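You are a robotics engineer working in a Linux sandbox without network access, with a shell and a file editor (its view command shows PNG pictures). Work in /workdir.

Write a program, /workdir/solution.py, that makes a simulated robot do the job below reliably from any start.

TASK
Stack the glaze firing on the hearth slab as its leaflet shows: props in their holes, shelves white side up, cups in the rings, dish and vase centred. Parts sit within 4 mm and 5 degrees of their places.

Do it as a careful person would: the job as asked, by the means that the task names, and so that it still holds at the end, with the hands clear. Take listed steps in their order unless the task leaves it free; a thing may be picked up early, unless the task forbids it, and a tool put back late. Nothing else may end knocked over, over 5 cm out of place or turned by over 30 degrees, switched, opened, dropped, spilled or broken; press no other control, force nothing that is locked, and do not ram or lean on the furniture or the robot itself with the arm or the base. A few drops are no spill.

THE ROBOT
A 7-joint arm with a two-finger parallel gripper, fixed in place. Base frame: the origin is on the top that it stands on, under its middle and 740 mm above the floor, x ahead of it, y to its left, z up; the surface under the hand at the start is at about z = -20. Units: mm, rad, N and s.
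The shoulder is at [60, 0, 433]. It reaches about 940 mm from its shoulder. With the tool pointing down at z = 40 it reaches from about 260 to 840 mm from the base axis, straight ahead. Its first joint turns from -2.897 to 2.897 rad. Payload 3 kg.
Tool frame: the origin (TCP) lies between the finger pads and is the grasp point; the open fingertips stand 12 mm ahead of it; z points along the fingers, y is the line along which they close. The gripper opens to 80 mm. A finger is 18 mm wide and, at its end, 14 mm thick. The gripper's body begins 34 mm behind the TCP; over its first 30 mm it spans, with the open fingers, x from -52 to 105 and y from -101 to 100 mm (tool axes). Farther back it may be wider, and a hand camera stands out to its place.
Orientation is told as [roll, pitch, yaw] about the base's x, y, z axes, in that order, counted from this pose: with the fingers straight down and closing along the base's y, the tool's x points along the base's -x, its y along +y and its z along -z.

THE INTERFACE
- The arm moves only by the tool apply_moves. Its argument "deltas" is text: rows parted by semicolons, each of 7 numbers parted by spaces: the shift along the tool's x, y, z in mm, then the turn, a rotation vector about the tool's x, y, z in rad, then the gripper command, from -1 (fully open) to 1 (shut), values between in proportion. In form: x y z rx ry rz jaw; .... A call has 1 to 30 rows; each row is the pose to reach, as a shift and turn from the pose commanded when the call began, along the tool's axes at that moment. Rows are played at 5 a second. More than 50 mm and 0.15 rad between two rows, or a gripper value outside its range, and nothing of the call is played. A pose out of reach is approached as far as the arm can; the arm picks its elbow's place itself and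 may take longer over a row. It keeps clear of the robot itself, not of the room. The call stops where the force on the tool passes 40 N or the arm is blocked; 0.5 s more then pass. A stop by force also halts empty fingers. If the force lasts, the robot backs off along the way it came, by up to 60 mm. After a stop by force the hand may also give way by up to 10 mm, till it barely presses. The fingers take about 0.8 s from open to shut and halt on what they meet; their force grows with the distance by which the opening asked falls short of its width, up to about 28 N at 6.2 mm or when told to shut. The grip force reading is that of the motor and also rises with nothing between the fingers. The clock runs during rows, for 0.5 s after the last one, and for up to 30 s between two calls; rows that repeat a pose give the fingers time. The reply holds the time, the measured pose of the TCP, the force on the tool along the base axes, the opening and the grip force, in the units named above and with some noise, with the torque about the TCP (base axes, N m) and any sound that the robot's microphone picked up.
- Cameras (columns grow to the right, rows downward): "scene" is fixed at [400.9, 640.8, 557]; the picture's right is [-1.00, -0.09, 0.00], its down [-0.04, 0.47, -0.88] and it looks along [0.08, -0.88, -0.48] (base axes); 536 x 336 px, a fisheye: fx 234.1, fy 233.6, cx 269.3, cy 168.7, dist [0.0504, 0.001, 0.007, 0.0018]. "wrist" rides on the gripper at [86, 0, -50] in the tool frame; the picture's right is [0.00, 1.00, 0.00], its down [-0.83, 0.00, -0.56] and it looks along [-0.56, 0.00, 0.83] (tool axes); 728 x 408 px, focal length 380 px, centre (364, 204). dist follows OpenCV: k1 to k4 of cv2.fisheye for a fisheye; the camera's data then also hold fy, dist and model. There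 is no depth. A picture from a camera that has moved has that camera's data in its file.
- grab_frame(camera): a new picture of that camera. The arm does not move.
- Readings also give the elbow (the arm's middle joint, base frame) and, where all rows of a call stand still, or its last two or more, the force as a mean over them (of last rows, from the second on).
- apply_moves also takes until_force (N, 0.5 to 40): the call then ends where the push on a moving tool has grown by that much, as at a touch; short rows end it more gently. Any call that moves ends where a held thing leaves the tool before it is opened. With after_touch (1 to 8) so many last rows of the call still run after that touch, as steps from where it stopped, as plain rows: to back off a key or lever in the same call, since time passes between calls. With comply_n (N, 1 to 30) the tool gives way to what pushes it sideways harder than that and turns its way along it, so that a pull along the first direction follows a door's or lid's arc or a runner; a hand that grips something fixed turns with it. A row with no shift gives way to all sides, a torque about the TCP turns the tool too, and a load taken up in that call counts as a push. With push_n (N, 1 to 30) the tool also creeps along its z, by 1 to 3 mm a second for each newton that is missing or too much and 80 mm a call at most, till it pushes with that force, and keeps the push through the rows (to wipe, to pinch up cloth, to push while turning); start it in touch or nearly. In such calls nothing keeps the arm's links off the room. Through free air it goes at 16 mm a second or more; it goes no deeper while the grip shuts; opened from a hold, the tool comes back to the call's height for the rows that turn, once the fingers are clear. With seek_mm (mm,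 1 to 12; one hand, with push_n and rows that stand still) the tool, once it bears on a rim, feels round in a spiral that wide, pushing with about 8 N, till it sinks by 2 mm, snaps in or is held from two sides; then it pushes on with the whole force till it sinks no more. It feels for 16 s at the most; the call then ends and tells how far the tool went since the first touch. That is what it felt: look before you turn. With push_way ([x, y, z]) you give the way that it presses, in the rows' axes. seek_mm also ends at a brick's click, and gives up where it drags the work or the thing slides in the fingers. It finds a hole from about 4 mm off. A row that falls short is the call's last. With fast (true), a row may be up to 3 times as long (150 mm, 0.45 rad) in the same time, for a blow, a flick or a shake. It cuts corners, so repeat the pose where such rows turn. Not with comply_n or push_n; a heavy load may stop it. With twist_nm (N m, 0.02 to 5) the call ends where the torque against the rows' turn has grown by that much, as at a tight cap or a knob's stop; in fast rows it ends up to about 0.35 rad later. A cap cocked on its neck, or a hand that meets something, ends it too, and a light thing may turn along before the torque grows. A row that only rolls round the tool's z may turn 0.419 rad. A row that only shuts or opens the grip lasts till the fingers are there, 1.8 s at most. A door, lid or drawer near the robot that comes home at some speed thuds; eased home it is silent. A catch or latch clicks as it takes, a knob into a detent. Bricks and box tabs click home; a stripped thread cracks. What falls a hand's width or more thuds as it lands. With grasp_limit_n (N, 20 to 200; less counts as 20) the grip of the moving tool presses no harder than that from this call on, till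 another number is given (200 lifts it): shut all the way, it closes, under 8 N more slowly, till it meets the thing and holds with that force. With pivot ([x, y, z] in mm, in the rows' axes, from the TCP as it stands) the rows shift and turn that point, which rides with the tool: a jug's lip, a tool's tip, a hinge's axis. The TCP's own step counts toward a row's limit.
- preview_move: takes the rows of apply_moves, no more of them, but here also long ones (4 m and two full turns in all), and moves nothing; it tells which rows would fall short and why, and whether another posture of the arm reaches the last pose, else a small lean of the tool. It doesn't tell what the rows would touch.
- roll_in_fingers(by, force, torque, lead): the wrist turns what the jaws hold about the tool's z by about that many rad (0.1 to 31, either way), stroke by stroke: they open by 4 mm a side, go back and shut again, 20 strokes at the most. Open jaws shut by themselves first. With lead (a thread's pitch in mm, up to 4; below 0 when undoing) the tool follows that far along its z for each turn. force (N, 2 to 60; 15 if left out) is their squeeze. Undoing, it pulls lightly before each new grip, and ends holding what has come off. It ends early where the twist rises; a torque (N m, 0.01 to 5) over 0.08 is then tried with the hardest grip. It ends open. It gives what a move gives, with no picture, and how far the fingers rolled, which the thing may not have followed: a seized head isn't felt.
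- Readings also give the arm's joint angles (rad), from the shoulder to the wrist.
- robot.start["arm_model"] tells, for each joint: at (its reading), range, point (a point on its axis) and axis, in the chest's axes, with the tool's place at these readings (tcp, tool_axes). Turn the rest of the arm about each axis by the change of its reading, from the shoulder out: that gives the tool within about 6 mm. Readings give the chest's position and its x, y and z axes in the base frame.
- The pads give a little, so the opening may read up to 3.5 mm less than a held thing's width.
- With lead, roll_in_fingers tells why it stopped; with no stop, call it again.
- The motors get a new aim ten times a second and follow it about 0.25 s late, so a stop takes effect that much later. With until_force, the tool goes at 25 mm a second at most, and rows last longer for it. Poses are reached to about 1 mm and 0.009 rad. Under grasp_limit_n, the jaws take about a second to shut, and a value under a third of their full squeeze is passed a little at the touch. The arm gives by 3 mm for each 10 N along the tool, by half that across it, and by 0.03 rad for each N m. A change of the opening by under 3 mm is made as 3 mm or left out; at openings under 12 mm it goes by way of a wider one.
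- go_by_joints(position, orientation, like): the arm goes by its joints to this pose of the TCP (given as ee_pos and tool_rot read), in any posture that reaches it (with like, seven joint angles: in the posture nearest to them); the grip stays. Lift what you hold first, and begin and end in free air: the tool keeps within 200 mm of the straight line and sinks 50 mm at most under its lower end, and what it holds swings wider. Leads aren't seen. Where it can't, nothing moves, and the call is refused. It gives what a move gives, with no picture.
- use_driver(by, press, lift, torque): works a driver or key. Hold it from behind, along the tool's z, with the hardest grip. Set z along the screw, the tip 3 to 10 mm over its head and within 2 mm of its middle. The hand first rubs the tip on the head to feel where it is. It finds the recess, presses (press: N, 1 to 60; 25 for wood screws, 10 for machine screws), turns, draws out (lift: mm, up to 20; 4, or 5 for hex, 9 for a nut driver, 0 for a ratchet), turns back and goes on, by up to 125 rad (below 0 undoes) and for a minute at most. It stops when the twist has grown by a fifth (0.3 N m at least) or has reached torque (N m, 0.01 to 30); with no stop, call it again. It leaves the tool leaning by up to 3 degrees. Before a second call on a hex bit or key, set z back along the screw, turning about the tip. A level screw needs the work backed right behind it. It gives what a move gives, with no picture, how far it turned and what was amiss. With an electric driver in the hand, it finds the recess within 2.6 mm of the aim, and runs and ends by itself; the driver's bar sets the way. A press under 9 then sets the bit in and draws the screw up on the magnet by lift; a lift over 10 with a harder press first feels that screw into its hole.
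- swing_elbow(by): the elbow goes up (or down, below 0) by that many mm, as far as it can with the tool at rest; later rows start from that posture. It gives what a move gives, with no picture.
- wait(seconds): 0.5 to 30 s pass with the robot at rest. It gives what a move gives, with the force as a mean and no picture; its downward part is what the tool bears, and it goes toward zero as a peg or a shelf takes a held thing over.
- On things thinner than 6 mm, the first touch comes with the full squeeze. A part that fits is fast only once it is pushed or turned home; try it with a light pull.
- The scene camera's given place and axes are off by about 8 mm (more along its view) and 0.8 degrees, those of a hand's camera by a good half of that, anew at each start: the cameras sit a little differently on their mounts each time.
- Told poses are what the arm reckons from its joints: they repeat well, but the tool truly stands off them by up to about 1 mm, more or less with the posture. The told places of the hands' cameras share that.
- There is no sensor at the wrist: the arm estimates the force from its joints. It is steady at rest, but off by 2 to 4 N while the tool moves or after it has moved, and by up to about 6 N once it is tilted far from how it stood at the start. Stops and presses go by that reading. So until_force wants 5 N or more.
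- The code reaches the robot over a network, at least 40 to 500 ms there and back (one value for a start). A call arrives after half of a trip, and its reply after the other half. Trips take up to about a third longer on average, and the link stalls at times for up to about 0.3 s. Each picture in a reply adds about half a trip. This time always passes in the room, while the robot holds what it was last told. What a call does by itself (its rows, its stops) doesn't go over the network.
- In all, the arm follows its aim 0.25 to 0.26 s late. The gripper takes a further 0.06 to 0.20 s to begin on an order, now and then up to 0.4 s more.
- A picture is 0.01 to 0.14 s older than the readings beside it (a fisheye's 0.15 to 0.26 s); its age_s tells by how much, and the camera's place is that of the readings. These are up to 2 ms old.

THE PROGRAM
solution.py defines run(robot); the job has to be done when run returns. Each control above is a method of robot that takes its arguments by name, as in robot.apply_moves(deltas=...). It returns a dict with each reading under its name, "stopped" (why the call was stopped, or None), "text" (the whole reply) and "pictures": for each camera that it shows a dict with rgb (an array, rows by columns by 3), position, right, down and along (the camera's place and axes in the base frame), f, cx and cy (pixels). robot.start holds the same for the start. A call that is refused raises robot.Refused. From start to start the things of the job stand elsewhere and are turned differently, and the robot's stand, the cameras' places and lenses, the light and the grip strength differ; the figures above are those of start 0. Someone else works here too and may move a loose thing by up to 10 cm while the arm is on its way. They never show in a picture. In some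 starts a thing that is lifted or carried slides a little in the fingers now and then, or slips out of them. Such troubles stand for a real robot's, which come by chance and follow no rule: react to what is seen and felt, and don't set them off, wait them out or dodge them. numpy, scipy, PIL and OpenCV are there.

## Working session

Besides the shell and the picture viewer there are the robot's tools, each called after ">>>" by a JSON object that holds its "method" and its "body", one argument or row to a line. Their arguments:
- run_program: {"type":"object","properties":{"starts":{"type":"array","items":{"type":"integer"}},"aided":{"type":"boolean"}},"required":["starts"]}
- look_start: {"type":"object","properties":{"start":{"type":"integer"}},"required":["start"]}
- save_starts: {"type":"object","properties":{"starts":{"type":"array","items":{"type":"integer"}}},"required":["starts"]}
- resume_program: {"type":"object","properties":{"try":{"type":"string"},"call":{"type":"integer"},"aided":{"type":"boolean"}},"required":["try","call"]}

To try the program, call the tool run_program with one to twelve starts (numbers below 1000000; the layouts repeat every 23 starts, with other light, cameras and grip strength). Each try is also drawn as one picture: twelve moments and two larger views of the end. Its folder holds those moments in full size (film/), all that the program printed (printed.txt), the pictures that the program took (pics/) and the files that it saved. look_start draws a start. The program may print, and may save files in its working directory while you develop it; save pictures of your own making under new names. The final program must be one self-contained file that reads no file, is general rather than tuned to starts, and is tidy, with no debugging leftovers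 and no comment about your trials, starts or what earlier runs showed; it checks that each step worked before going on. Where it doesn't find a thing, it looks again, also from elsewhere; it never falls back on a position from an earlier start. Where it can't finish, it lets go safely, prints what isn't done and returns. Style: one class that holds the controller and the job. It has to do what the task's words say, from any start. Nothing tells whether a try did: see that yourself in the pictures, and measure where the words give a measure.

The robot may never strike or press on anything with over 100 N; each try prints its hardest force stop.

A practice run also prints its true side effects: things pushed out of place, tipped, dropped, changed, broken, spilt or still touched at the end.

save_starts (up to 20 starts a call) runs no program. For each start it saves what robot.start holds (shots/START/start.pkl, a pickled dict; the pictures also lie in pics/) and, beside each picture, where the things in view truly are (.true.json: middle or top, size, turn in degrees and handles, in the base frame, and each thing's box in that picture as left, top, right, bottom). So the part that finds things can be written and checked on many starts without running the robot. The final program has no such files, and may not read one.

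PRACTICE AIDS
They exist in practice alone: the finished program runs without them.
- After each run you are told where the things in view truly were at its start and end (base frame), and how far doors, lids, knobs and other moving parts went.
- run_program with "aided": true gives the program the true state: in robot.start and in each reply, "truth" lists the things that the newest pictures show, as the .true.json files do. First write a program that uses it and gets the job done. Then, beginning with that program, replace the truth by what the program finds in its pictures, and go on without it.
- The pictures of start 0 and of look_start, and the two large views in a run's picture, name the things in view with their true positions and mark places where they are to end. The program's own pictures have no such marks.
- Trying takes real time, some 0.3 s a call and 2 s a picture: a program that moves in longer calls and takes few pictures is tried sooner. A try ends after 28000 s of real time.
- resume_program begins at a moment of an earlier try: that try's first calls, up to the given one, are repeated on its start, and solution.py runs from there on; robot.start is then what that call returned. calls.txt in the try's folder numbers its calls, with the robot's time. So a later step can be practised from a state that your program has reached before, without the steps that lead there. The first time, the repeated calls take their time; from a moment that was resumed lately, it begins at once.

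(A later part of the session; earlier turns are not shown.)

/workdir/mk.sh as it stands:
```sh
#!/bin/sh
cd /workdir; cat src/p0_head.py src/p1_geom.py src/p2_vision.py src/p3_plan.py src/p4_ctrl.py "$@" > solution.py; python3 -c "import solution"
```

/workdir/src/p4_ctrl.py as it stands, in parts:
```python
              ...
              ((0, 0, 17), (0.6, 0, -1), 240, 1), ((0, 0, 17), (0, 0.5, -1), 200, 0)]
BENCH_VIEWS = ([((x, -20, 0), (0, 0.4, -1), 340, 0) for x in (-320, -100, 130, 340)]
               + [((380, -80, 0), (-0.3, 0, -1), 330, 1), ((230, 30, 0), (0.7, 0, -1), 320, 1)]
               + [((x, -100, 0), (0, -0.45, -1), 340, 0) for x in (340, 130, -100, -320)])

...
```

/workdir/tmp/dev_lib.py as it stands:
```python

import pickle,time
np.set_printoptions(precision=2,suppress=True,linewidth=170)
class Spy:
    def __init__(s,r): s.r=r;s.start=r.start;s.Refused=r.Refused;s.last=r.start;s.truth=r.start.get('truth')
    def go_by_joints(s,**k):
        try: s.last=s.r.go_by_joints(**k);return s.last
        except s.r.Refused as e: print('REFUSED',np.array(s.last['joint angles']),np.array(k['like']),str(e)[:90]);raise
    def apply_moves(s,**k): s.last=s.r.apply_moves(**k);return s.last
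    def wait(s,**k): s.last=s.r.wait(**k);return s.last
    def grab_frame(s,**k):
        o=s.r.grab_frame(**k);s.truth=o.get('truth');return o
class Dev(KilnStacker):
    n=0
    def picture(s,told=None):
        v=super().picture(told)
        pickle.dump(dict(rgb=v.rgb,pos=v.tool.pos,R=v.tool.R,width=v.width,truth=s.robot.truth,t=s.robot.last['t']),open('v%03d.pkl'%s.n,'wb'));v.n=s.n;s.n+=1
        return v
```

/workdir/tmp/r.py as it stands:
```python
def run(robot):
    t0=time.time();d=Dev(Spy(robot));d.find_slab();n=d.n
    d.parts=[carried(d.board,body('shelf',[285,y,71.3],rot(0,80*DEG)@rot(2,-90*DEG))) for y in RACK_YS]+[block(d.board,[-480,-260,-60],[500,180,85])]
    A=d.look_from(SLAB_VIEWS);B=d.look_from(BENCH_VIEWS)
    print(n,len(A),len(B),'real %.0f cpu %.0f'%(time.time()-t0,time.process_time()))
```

View /workdir/tmp/m1.png

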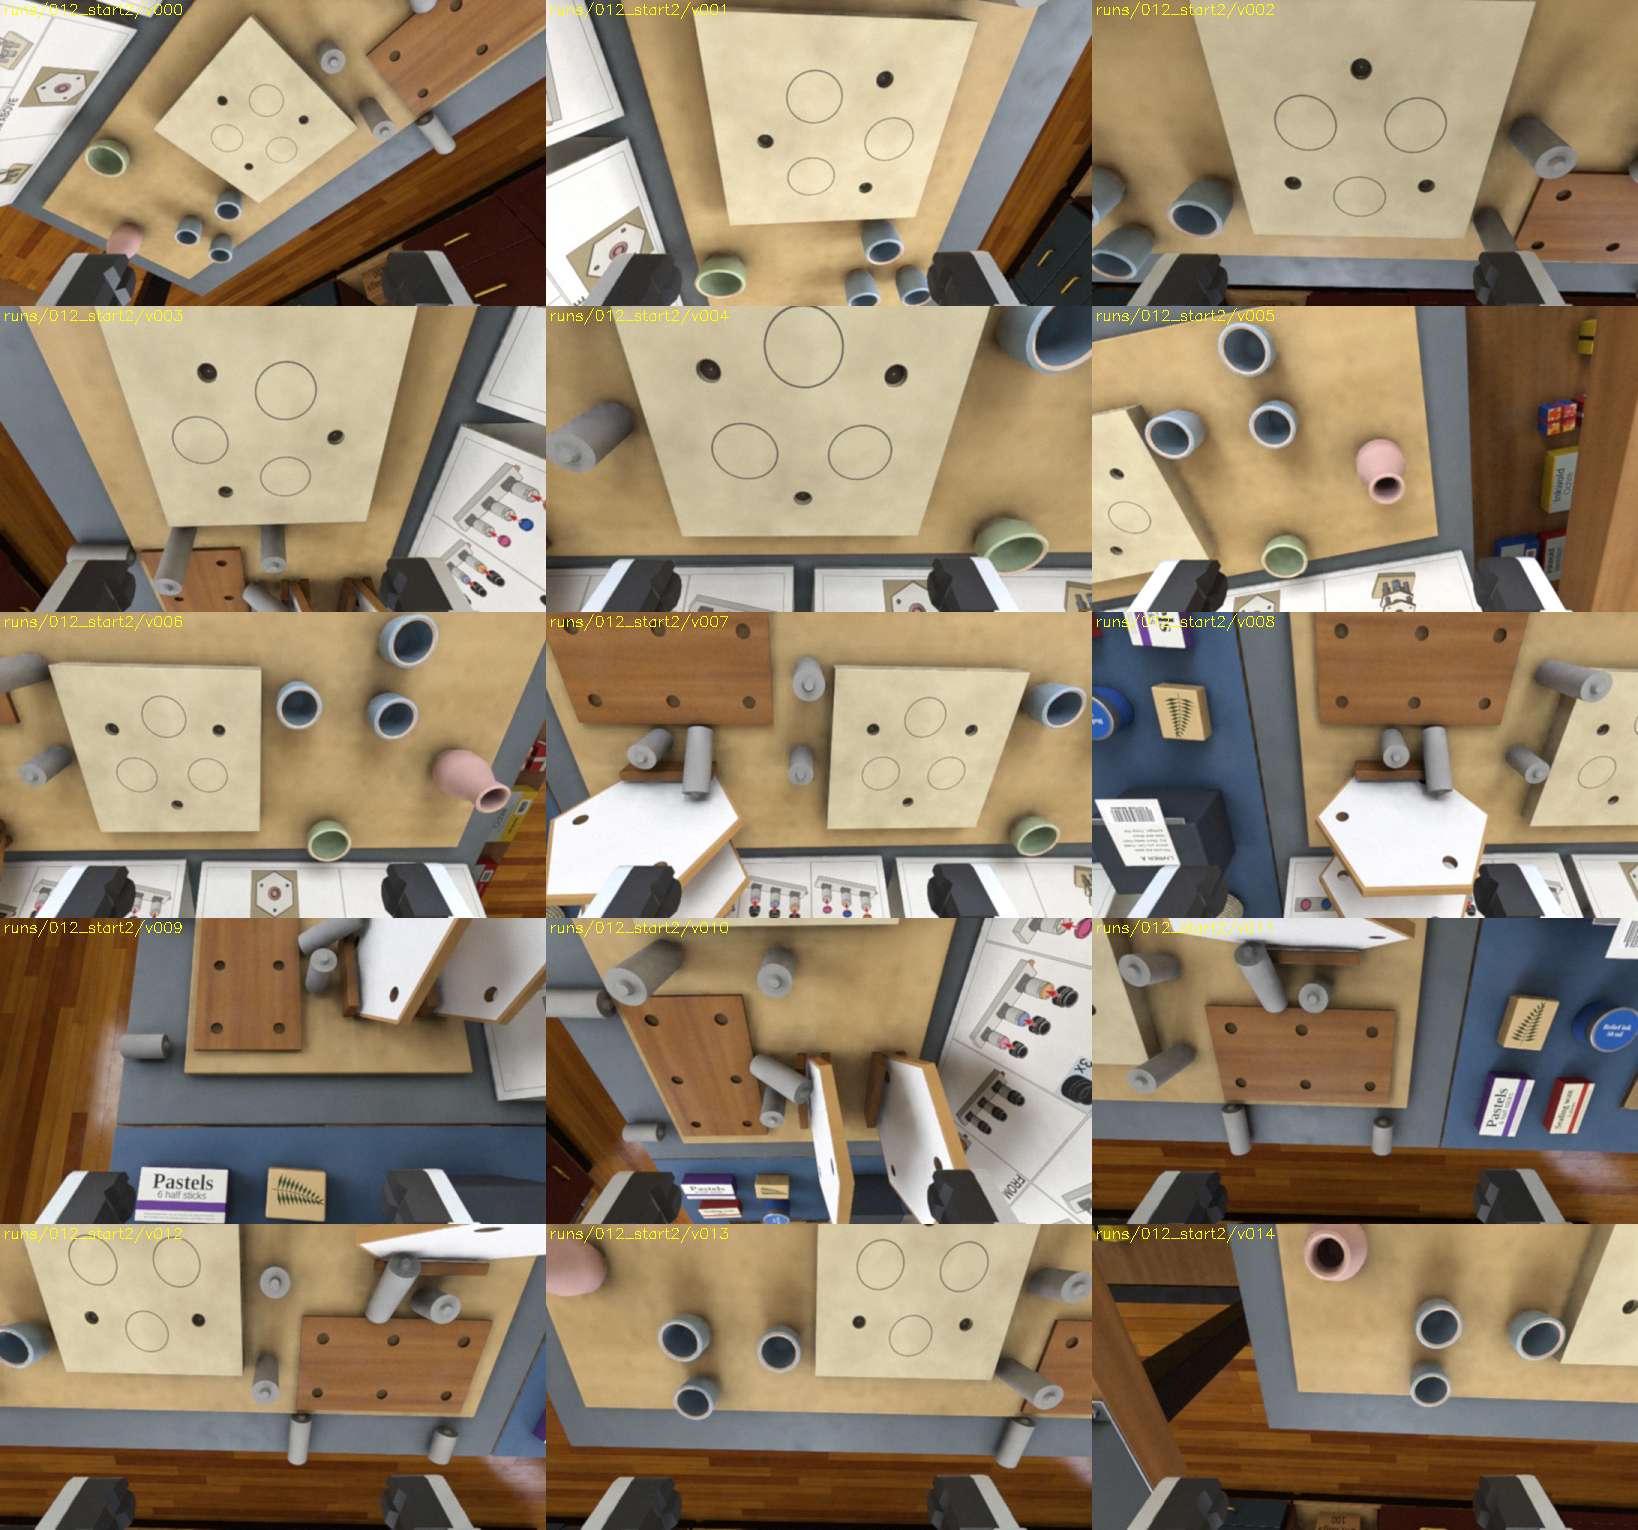

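```bash
cd /workdir; python3 - <<'EOF'
p='/workdir/src/p4_ctrl.py';s=open(p).read()
s=s.replace("((x, -20, 0), (0, 0.4, -1), 340, 0)","((x, -95, 0), (0, 0.28, -1), 360, 0)").replace("((x, -100, 0), (0, -0.45, -1), 340, 0)","((x, -25, 0), (0, -0.35, -1), 360, 0)").replace("((380, -80, 0), (-0.3, 0, -1), 330, 1)","((340, -80, 0), (-0.3, 0, -1), 330, 1)")
open(p,'w').write(s)
EOF
./mk.sh tmp/dev_lib.py tmp/r.py
```

```text
(no output)
```

>>> {"method": "run_program", "body": {
  "starts": [3,4,5,6,7,8,9,11,12,13]
}}

```text
start 3: the program ran to its end; ended at 50 s after 29 calls; force stops 0; side effects: none; picture: runs/013_start3/film.png
truly, at the start (base frame, mm): tall kiln prop middle [353.0, 525.0, 31.0], turned -151.0 degrees; tall kiln prop middle [478.0, 462.0, 31.0], turned 27.0 degrees; tall kiln prop middle [598.0, 468.0, 31.0], turned 74.0 degrees; glazed sake cup middle [656.0, 108.0, 12.0], turned 71.0 degrees; glazed sake cup middle [452.0, 194.0, 12.0], turned -45.0 degrees; glazed sake cup middle [714.0, 282.0, 12.0], turned 142.0 degrees; kiln shelf middle [302.0, 493.0, 71.0], turned 141.0 degrees; short kiln prop middle [280.0, 621.0, 19.0], turned -151.0 degrees; short kiln prop middle [546.0, 577.0, -5.0], turned -39.0 degrees; short kiln prop middle [342.0, 746.0, -7.0], turned 45.0 degrees; glazed salt dish middle [767.0, 181.0, 7.0], turned -46.0 degrees; kiln shelf middle [242.0, 432.0, 71.0], turned 141.0 degrees; glazed posy vase middle [711.0, 18.0, 33.0], turned -47.0 degrees; hearth slab middle [534.0, 322.0, 5.0], turned 135.0 degrees; kiln board middle [537.0, 325.0, 1.0], turned 135.0 degrees; leaflet middle [181.0, 280.0, 113.0], turned 135.0 degrees
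truly, at the end (base frame, mm): tall kiln prop middle [353.0, 525.0, 31.0], turned -151.0 degrees; tall kiln prop middle [478.0, 462.0, 31.0], turned 27.0 degrees; tall kiln prop middle [598.0, 468.0, 31.0], turned 74.0 degrees; glazed sake cup middle [656.0, 108.0, 12.0], turned 71.0 degrees; glazed sake cup middle [452.0, 194.0, 12.0], turned -45.0 degrees; glazed sake cup middle [714.0, 282.0, 12.0], turned 142.0 degrees; kiln shelf middle [302.0, 493.0, 71.0], turned 141.0 degrees; short kiln prop middle [280.0, 621.0, 19.0], turned -151.0 degrees; short kiln prop middle [546.0, 577.0, -5.0], turned -39.0 degrees; short kiln prop middle [342.0, 746.0, -7.0], turned 45.0 degrees; glazed salt dish middle [767.0, 181.0, 7.0], turned -46.0 degrees; kiln shelf middle [242.0, 432.0, 71.0], turned 141.0 degrees; glazed posy vase middle [711.0, 18.0, 33.0], turned -47.0 degrees; leaflet middle [492.0, -31.0, 113.0], turned 135.0 degrees; bag sealer cord middle [1078.0, -36.0, 124.0]; hearth slab middle [534.0, 322.0, 5.0], turned 135.0 degrees
1 4 10 real 138 cpu 3

start 4: the program ran to its end; ended at 46 s after 29 calls; force stops 0; side effects: none; picture: runs/013_start4/film.png
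truly, at the start (base frame, mm): tall kiln prop middle [586.0, 552.0, -7.0], turned 73.0 degrees; tall kiln prop middle [418.0, 392.0, 31.0], turned -118.0 degrees; tall kiln prop middle [333.0, 541.0, 31.0], turned -169.0 degrees; glazed sake cup middle [718.0, 175.0, 12.0], turned -140.0 degrees; glazed sake cup middle [808.0, 233.0, 12.0], turned -51.0 degrees; glazed sake cup middle [622.0, 115.0, 12.0], turned -47.0 degrees; kiln shelf middle [302.0, 493.0, 71.0], turned 141.0 degrees; short kiln prop middle [669.0, 404.0, 19.0], turned 0.0 degrees; short kiln prop middle [561.0, 479.0, 19.0], turned 72.0 degrees; short kiln prop middle [457.0, 435.0, 19.0], turned 108.0 degrees; glazed salt dish middle [822.0, 47.0, 7.0], turned -78.0 degrees; kiln shelf middle [242.0, 433.0, 71.0], turned 141.0 degrees; glazed posy vase middle [735.0, 275.0, 33.0], turned 53.0 degrees; leaflet middle [181.0, 280.0, 113.0], turned 135.0 degrees; hearth slab middle [534.0, 322.0, 5.0], turned 135.0 degrees; kiln board middle [537.0, 325.0, 1.0], turned 135.0 degrees
truly, at the end (base frame, mm): tall kiln prop middle [586.0, 552.0, -7.0], turned 73.0 degrees; tall kiln prop middle [418.0, 392.0, 31.0], turned -118.0 degrees; tall kiln prop middle [333.0, 541.0, 31.0], turned -169.0 degrees; glazed sake cup middle [718.0, 175.0, 12.0], turned -140.0 degrees; glazed sake cup middle [808.0, 233.0, 12.0], turned -51.0 degrees; glazed sake cup middle [622.0, 115.0, 12.0], turned -47.0 degrees; kiln shelf middle [302.0, 493.0, 71.0], turned 141.0 degrees; short kiln prop middle [669.0, 404.0, 19.0], turned 0.0 degrees; short kiln prop middle [561.0, 479.0, 19.0], turned 72.0 degrees; short kiln prop middle [457.0, 435.0, 19.0], turned 108.0 degrees; glazed salt dish middle [822.0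, 47.0, 7.0], turned -78.0 degrees; kiln shelf middle [242.0, 433.0, 71.0], turned 141.0 degrees; glazed posy vase middle [735.0, 275.0, 33.0], turned 53.0 degrees; leaflet middle [504.0, -27.0, 113.0], turned 135.0 degrees; hearth slab middle [534.0, 322.0, 5.0], turned 135.0 degrees
1 4 10 real 134 cpu 3

start 5: the program ran to its end; ended at 43 s after 29 calls; force stops 0; side effects: none; picture: runs/013_start5/film.png
truly, at the start (base frame, mm): tall kiln prop middle [407.0, 752.0, -7.0], turned 134.0 degrees; tall kiln prop middle [527.0, 549.0, 31.0], turned 112.0 degrees; tall kiln prop middle [325.0, 449.0, 31.0], turned -119.0 degrees; glazed sake cup middle [583.0, 277.0, 12.0], turned -109.0 degrees; glazed sake cup middle [471.0, 198.0, 12.0], turned -43.0 degrees; glazed sake cup middle [825.0, 255.0, 12.0], turned 149.0 degrees; kiln shelf middle [231.0, 563.0, 71.0], turned 141.0 degrees; short kiln prop middle [466.0, 565.0, 5.0], turned 44.0 degrees; short kiln prop middle [617.0, 524.0, -7.0], turned -48.0 degrees; short kiln prop middle [214.0, 662.0, 19.0], turned 173.0 degrees; glazed salt dish middle [633.0, 97.0, 7.0], turned 130.0 degrees; kiln shelf middle [171.0, 503.0, 71.0], turned 141.0 degrees; glazed posy vase middle [667.0, 182.0, 33.0], turned -48.0 degrees; hearth slab middle [463.0, 392.0, 5.0], turned 135.0 degrees; leaflet middle [424.0, 46.0, 113.0], turned 134.0 degrees; kiln board middle [467.0, 396.0, 1.0], turned 135.0 degrees
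truly, at the end (base frame, mm): tall kiln prop middle [407.0, 752.0, -7.0], turned 134.0 degrees; tall kiln prop middle [527.0, 549.0, 31.0], turned 112.0 degrees; tall kiln prop middle [325.0, 449.0, 31.0], turned -119.0 degrees; glazed sake cup middle [583.0, 277.0, 12.0], turned -109.0 degrees; glazed sake cup middle [471.0, 198.0, 12.0], turned -43.0 degrees; glazed sake cup middle [825.0, 255.0, 12.0], turned 149.0 degrees; kiln shelf middle [231.0, 563.0, 71.0], turned 141.0 degrees; short kiln prop middle [466.0, 565.0, 5.0], turned 44.0 degrees; short kiln prop middle [617.0, 524.0, -7.0], turned -48.0 degrees; short kiln prop middle [214.0, 662.0, 19.0], turned 173.0 degrees; glazed salt dish middle [633.0, 97.0, 7.0], turned 130.0 degrees; kiln shelf middle [171.0, 503.0, 71.0], turned 141.0 degrees; glazed posy vase middle [667.0, 182.0, 33.0], turned -48.0 degrees; leaflet middle [424.0, 46.0, 113.0], turned 134.0 degrees; bag sealer cord middle [1007.0, 35.0, 124.0]; hearth slab middle [463.0, 392.0, 5.0], turned 135.0 degrees
1 4 10 real 128 cpu 3

start 6: the program ran to its end; ended at 49 s after 29 calls; force stops 0; side effects: none; picture: runs/013_start6/film.png
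truly, at the start (base frame, mm): tall kiln prop middle [429.0, 624.0, 31.0], turned -8.0 degrees; tall kiln prop middle [88.0, 797.0, -7.0], turned 42.0 degrees; tall kiln prop middle [217.0, 661.0, 31.0], turned 116.0 degrees; glazed sake cup middle [654.0, 399.0, 12.0], turned -80.0 degrees; glazed sake cup middle [631.0, 229.0, 12.0], turned -50.0 degrees; glazed sake cup middle [503.0, 155.0, 12.0], turned 102.0 degrees; kiln shelf middle [160.0, 634.0, 71.0], turned 141.0 degrees; short kiln prop middle [606.0, 538.0, -7.0], turned -45.0 degrees; short kiln prop middle [300.0, 640.0, 21.0], turned -175.0 degrees; short kiln prop middle [334.0, 591.0, 19.0], turned -171.0 degrees; glazed salt dish middle [546.0, 283.0, 7.0], turned 59.0 degrees; kiln shelf middle [100.0, 574.0, 71.0], turned 141.0 degrees; glazed posy vase middle [677.0, 280.0, 33.0], turned -152.0 degrees; leaflet middle [40.0, 422.0, 113.0], turned 135.0 degrees; hearth slab middle [393.0, 463.0, 5.0], turned 135.0 degrees; kiln board middle [396.0, 467.0, 1.0], turned 135.0 degrees
truly, at the end (base frame, mm): tall kiln prop middle [429.0, 624.0, 31.0], turned -8.0 degrees; tall kiln prop middle [88.0, 797.0, -7.0], turned 42.0 degrees; tall kiln prop middle [217.0, 661.0, 31.0], turned 116.0 degrees; glazed sake cup middle [654.0, 399.0, 12.0], turned -80.0 degrees; glazed sake cup middle [631.0, 229.0, 12.0], turned -50.0 degrees; glazed sake cup middle [503.0, 155.0, 12.0], turned 102.0 degrees; kiln shelf middle [160.0, 634.0, 71.0], turned 141.0 degrees; short kiln prop middle [606.0, 538.0, -7.0], turned -45.0 degrees; short kiln prop middle [300.0, 640.0, 21.0], turned -175.0 degrees; short kiln prop middle [334.0, 591.0, 19.0], turned -171.0 degrees; glazed salt dish middle [546.0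, 283.0, 7.0], turned 59.0 degrees; kiln shelf middle [100.0, 574.0, 71.0], turned 141.0 degrees; glazed posy vase middle [677.0, 280.0, 33.0], turned -152.0 degrees; leaflet middle [351.0, 110.0, 113.0], turned 135.0 degrees; bag sealer cord middle [936.0, 105.0, 124.0]; hearth slab middle [393.0, 463.0, 5.0], turned 135.0 degrees
1 4 10 real 148 cpu 3

start 7: the program ran to its end; ended at 37 s after 29 calls; force stops 0; side effects: none; picture: runs/013_start7/film.png
truly, at the start (base frame, mm): tall kiln prop middle [645.0, 399.0, 31.0], turned -125.0 degrees; tall kiln prop middle [618.0, 468.0, 31.0], turned 9.0 degrees; tall kiln prop middle [546.0, 613.0, -7.0], turned -43.0 degrees; glazed sake cup middle [861.0, 205.0, 12.0], turned -41.0 degrees; glazed sake cup middle [767.0, 97.0, 12.0], turned -41.0 degrees; glazed sake cup middle [709.0, 369.0, 12.0], turned 117.0 degrees; kiln shelf middle [337.0, 457.0, 71.0], turned 141.0 degrees; short kiln prop middle [745.0, 324.0, 19.0], turned -14.0 degrees; short kiln prop middle [358.0, 698.0, -7.0], turned -131.0 degrees; short kiln prop middle [373.0, 494.0, 18.0], turned 128.0 degrees; glazed salt dish middle [603.0, 78.0, 7.0], turned 26.0 degrees; kiln shelf middle [277.0, 397.0, 71.0], turned 141.0 degrees; glazed posy vase middle [843.0, 10.0, 33.0], turned 171.0 degrees; leaflet middle [217.0, 245.0, 113.0], turned 135.0 degrees; hearth slab middle [569.0, 286.0, 5.0], turned 135.0 degrees; kiln board middle [573.0, 290.0, 1.0], turned 135.0 degrees
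truly, at the end (base frame, mm): tall kiln prop middle [645.0, 399.0, 31.0], turned -125.0 degrees; tall kiln prop middle [618.0, 468.0, 31.0], turned 9.0 degrees; tall kiln prop middle [546.0, 613.0, -7.0], turned -43.0 degrees; glazed sake cup middle [861.0, 205.0, 12.0], turned -41.0 degrees; glazed sake cup middle [767.0, 97.0, 12.0], turned -41.0 degrees; glazed sake cup middle [709.0, 369.0, 12.0], turned 117.0 degrees; kiln shelf middle [337.0, 457.0, 71.0], turned 141.0 degrees; short kiln prop middle [745.0, 324.0, 19.0], turned -14.0 degrees; short kiln prop middle [358.0, 698.0, -7.0], turned -131.0 degrees; short kiln prop middle [373.0, 494.0, 18.0], turned 128.0 degrees; glazed salt dish middle [603.0, 78.0, 7.0], turned 26.0 degrees; kiln shelf middle [277.0, 397.0, 71.0], turned 141.0 degrees; glazed posy vase middle [843.0, 10.0, 33.0], turned 171.0 degrees; leaflet middle [515.0, -81.0, 113.0], turned 138.0 degrees; bag sealer cord middle [1113.0, -71.0, 124.0]; hearth slab middle [569.0, 286.0, 5.0], turned 135.0 degrees
1 4 10 real 120 cpu 3

start 8: the program ran to its end; ended at 46 s after 29 calls; force stops 0; side effects: none; picture: runs/013_start8/film.png
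truly, at the start (base frame, mm): tall kiln prop middle [513.0, 646.0, -7.0], turned 136.0 degrees; tall kiln prop middle [510.0, 561.0, 31.0], turned 109.0 degrees; tall kiln prop middle [352.0, 478.0, 31.0], turned -16.0 degrees; glazed sake cup middle [647.0, 163.0, 12.0], turned -114.0 degrees; glazed sake cup middle [776.0, 172.0, 12.0], turned 132.0 degrees; glazed sake cup middle [670.0, 360.0, 12.0], turned 61.0 degrees; kiln shelf middle [231.0, 563.0, 71.0], turned 141.0 degrees; short kiln prop middle [290.0, 585.0, 19.0], turned 127.0 degrees; short kiln prop middle [546.0, 527.0, 19.0], turned 56.0 degrees; short kiln prop middle [223.0, 771.0, -6.0], turned 44.0 degrees; glazed salt dish middle [654.0, 454.0, 2.0], turned 30.0 degrees; kiln shelf middle [171.0, 503.0, 71.0], turned 141.0 degrees; glazed posy vase middle [705.0, 112.0, 33.0], turned -68.0 degrees; hearth slab middle [463.0, 392.0, 5.0], turned 135.0 degrees; kiln board middle [467.0, 396.0, 1.0], turned 135.0 degrees; leaflet middle [111.0, 351.0, 113.0], turned 135.0 degrees
truly, at the end (base frame, mm): tall kiln prop middle [513.0, 646.0, -7.0], turned 136.0 degrees; tall kiln prop middle [510.0, 561.0, 31.0], turned 109.0 degrees; tall kiln prop middle [352.0, 478.0, 31.0], turned -16.0 degrees; glazed sake cup middle [647.0, 163.0, 12.0], turned -114.0 degrees; glazed sake cup middle [776.0, 172.0, 12.0], turned 132.0 degrees; glazed sake cup middle [670.0, 360.0, 12.0], turned 61.0 degrees; kiln shelf middle [231.0, 563.0, 71.0], turned 141.0 degrees; short kiln prop middle [290.0, 585.0, 19.0], turned 127.0 degrees; short kiln prop middle [546.0, 527.0, 19.0], turned 56.0 degrees; short kiln prop middle [223.0, 771.0, -6.0], turned 44.0 degrees; glazed salt dish middle [654.0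, 454.0, 2.0], turned 30.0 degrees; kiln shelf middle [171.0, 503.0, 71.0], turned 141.0 degrees; glazed posy vase middle [705.0, 112.0, 33.0], turned -68.0 degrees; leaflet middle [410.0, 28.0, 113.0], turned 136.0 degrees; hearth slab middle [463.0, 392.0, 5.0], turned 135.0 degrees
1 4 10 real 144 cpu 3

start 9: the program ran to its end; ended at 44 s after 29 calls; force stops 0; side effects: none; picture: runs/013_start9/film.png
truly, at the start (base frame, mm): tall kiln prop middle [394.0, 479.0, 31.0], turned -120.0 degrees; tall kiln prop middle [385.0, 555.0, 33.0], turned 135.0 degrees; tall kiln prop middle [512.0, 501.0, 31.0], turned 28.0 degrees; glazed sake cup middle [599.0, 474.0, 12.0], turned 113.0 degrees; glazed sake cup middle [766.0, 255.0, 12.0], turned 88.0 degrees; glazed sake cup middle [657.0, 10.0, 12.0], turned 17.0 degrees; kiln shelf middle [302.0, 493.0, 71.0], turned 141.0 degrees; short kiln prop middle [683.0, 393.0, 19.0], turned 90.0 degrees; short kiln prop middle [353.0, 525.0, 19.0], turned 147.0 degrees; short kiln prop middle [361.0, 702.0, 19.0], turned -143.0 degrees; glazed salt dish middle [735.0, 136.0, 7.0], turned -64.0 degrees; kiln shelf middle [242.0, 432.0, 71.0], turned 141.0 degrees; glazed posy vase middle [911.0, 164.0, 33.0], turned -125.0 degrees; hearth slab middle [534.0, 322.0, 5.0], turned 135.0 degrees; kiln board middle [537.0, 325.0, 1.0], turned 135.0 degrees; leaflet middle [483.0, -41.0, 113.0], turned 133.0 degrees
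truly, at the end (base frame, mm): tall kiln prop middle [394.0, 479.0, 31.0], turned -120.0 degrees; tall kiln prop middle [385.0, 555.0, 33.0], turned 135.0 degrees; tall kiln prop middle [512.0, 501.0, 31.0], turned 28.0 degrees; glazed sake cup middle [599.0, 474.0, 12.0], turned 113.0 degrees; glazed sake cup middle [766.0, 255.0, 12.0], turned 88.0 degrees; glazed sake cup middle [657.0, 10.0, 12.0], turned 17.0 degrees; kiln shelf middle [302.0, 493.0, 71.0], turned 141.0 degrees; short kiln prop middle [683.0, 393.0, 19.0], turned 90.0 degrees; short kiln prop middle [353.0, 525.0, 19.0], turned 147.0 degrees; short kiln prop middle [361.0, 702.0, 19.0], turned -143.0 degrees; glazed salt dish middle [735.0, 136.0, 7.0], turned -64.0 degrees; kiln shelf middle [242.0, 432.0, 71.0], turned 141.0 degrees; glazed posy vase middle [911.0, 164.0, 33.0], turned -125.0 degrees; leaflet middle [483.0, -41.0, 113.0], turned 133.0 degrees; bag sealer cord middle [1078.0, -36.0, 124.0]; hearth slab middle [534.0, 322.0, 5.0], turned 135.0 degrees
1 4 10 real 129 cpu 3

start 11: the program ran to its end; ended at 53 s after 29 calls; force stops 0; side effects: none; picture: runs/013_start11/film.png
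truly, at the start (base frame, mm): tall kiln prop middle [585.0, 257.0, 31.0], turned -170.0 degrees; tall kiln prop middle [646.0, 486.0, 31.0], turned -100.0 degrees; tall kiln prop middle [457.0, 515.0, 31.0], turned 48.0 degrees; glazed sake cup middle [677.0, 334.0, 12.0], turned 79.0 degrees; glazed sake cup middle [752.0, 380.0, 12.0], turned 136.0 degrees; glazed sake cup middle [875.0, 109.0, 0.0], turned -129.0 degrees; kiln shelf middle [302.0, 563.0, 71.0], turned 141.0 degrees; short kiln prop middle [508.0, 552.0, 19.0], turned 146.0 degrees; short kiln prop middle [552.0, 571.0, 19.0], turned -136.0 degrees; short kiln prop middle [378.0, 732.0, 21.0], turned 135.0 degrees; glazed salt dish middle [728.0, 146.0, 7.0], turned -98.0 degrees; kiln shelf middle [242.0, 503.0, 71.0], turned 141.0 degrees; glazed posy vase middle [673.0, 65.0, 33.0], turned 2.0 degrees; leaflet middle [181.0, 351.0, 113.0], turned 135.0 degrees; hearth slab middle [534.0, 392.0, 5.0], turned 135.0 degrees; kiln board middle [537.0, 396.0, 1.0], turned 135.0 degrees
truly, at the end (base frame, mm): tall kiln prop middle [585.0, 257.0, 31.0], turned -170.0 degrees; tall kiln prop middle [646.0, 486.0, 31.0], turned -100.0 degrees; tall kiln prop middle [457.0, 515.0, 31.0], turned 48.0 degrees; glazed sake cup middle [677.0, 334.0, 12.0], turned 79.0 degrees; glazed sake cup middle [752.0, 380.0, 12.0], turned 136.0 degrees; glazed sake cup middle [875.0, 109.0, 0.0], turned -129.0 degrees; kiln shelf middle [302.0, 563.0, 71.0], turned 141.0 degrees; short kiln prop middle [508.0, 552.0, 19.0], turned 146.0 degrees; short kiln prop middle [552.0, 571.0, 19.0], turned -136.0 degrees; short kiln prop middle [378.0, 732.0, 21.0], turned 135.0 degrees; glazed salt dish middle [728.0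, 146.0, 7.0], turned -98.0 degrees; kiln shelf middle [242.0, 503.0, 71.0], turned 141.0 degrees; glazed posy vase middle [673.0, 65.0, 33.0], turned 2.0 degrees; leaflet middle [466.0, 18.0, 113.0], turned 135.0 degrees; hearth slab middle [534.0, 392.0, 5.0], turned 135.0 degrees
1 4 10 real 145 cpu 3

start 12: the program ran to its end; ended at 45 s after 29 calls; force stops 0; side effects: none; picture: runs/013_start12/film.png
truly, at the start (base frame, mm): tall kiln prop middle [383.0, 374.0, 5.0], turned 135.0 degrees; tall kiln prop middle [645.0, 439.0, -7.0], turned 134.0 degrees; tall kiln prop middle [446.0, 653.0, -7.0], turned -47.0 degrees; glazed sake cup middle [822.0, -84.0, 0.0], turned -139.0 degrees; glazed sake cup middle [803.0, 152.0, 12.0], turned -96.0 degrees; glazed sake cup middle [895.0, 56.0, 12.0], turned -76.0 degrees; kiln shelf middle [302.0, 422.0, 71.0], turned 141.0 degrees; short kiln prop middle [420.0, 181.0, 19.0], turned -157.0 degrees; short kiln prop middle [551.0, 442.0, 19.0], turned -54.0 degrees; short kiln prop middle [258.0, 598.0, -7.0], turned -136.0 degrees; glazed salt dish middle [705.0, -89.0, 7.0], turned -172.0 degrees; kiln shelf middle [242.0, 362.0, 71.0], turned 141.0 degrees; glazed posy vase middle [595.0, 27.0, 33.0], turned 101.0 degrees; leaflet middle [484.0, -114.0, 113.0], turned 134.0 degrees; hearth slab middle [534.0, 251.0, 5.0], turned 135.0 degrees
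truly, at the end (base frame, mm): tall kiln prop middle [383.0, 374.0, 5.0], turned 135.0 degrees; tall kiln prop middle [645.0, 439.0, -7.0], turned 134.0 degrees; tall kiln prop middle [446.0, 653.0, -7.0], turned -47.0 degrees; glazed sake cup middle [822.0, -84.0, 0.0], turned -139.0 degrees; glazed sake cup middle [803.0, 152.0, 12.0], turned -96.0 degrees; glazed sake cup middle [895.0, 56.0, 12.0], turned -76.0 degrees; kiln shelf middle [302.0, 422.0, 71.0], turned 141.0 degrees; short kiln prop middle [420.0, 181.0, 19.0], turned -157.0 degrees; short kiln prop middle [551.0, 442.0, 19.0], turned -54.0 degrees; short kiln prop middle [258.0, 598.0, -7.0], turned -136.0 degrees; glazed salt dish middle [705.0, -89.0, 7.0], turned -172.0 degrees; kiln shelf middle [242.0, 362.0, 71.0], turned 141.0 degrees; glazed posy vase middle [595.0, 27.0, 33.0], turned 101.0 degrees; leaflet middle [484.0, -114.0, 113.0], turned 134.0 degrees; hearth slab middle [534.0, 251.0, 5.0], turned 135.0 degrees
1 4 10 real 126 cpu 3

start 13: the program ran to its end; ended at 44 s after 29 calls; force stops 0; side effects: none; picture: runs/013_start13/film.png
truly, at the start (base frame, mm): tall kiln prop middle [439.0, 409.0, 31.0], turned 46.0 degrees; tall kiln prop middle [562.0, 495.0, 5.0], turned 44.0 degrees; tall kiln prop middle [295.0, 701.0, -5.0], turned -143.0 degrees; glazed sake cup middle [759.0, 170.0, 12.0], turned -158.0 degrees; glazed sake cup middle [680.0, 398.0, 12.0], turned -103.0 degrees; glazed sake cup middle [629.0, 60.0, 12.0], turned -10.0 degrees; kiln shelf middle [302.0, 493.0, 71.0], turned 141.0 degrees; short kiln prop middle [479.0, 450.0, 5.0], turned 45.0 degrees; short kiln prop middle [414.0, 740.0, -7.0], turned -45.0 degrees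; short kiln prop middle [631.0, 512.0, -7.0], turned 132.0 degrees; glazed salt dish middle [814.0, 20.0, 2.0], turned -107.0 degrees; kiln shelf middle [242.0, 432.0, 71.0], turned 141.0 degrees; glazed posy vase middle [767.0, 313.0, 33.0], turned 156.0 degrees; leaflet middle [181.0, 280.0, 113.0], turned 135.0 degrees; hearth slab middle [534.0, 322.0, 5.0], turned 135.0 degrees; kiln board middle [537.0, 325.0, 1.0], turned 135.0 degrees
truly, at the end (base frame, mm): tall kiln prop middle [439.0, 409.0, 31.0], turned 46.0 degrees; tall kiln prop middle [562.0, 495.0, 5.0], turned 44.0 degrees; tall kiln prop middle [295.0, 701.0, -5.0], turned -143.0 degrees; glazed sake cup middle [759.0, 170.0, 12.0], turned -158.0 degrees; glazed sake cup middle [680.0, 398.0, 12.0], turned -103.0 degrees; glazed sake cup middle [629.0, 60.0, 12.0], turned -10.0 degrees; kiln shelf middle [302.0, 493.0, 71.0], turned 141.0 degrees; short kiln prop middle [479.0, 450.0, 5.0], turned 45.0 degrees; short kiln prop middle [414.0, 740.0, -7.0], turned -45.0 degrees; short kiln prop middle [631.0, 512.0, -7.0], turned 132.0 degrees; glazed salt dish middle [814.0, 20.0, 2.0], turned -107.0 degrees; kiln shelf middle [242.0, 432.0, 71.0], turned 141.0 degrees; glazed posy vase middle [767.0, 313.0, 33.0], turned 156.0 degrees; leaflet middle [490.0, -32.0, 113.0], turned 133.0 degrees; hearth slab middle [534.0, 322.0, 5.0], turned 135.0 degrees
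1 4 10 real 138 cpu 3
```

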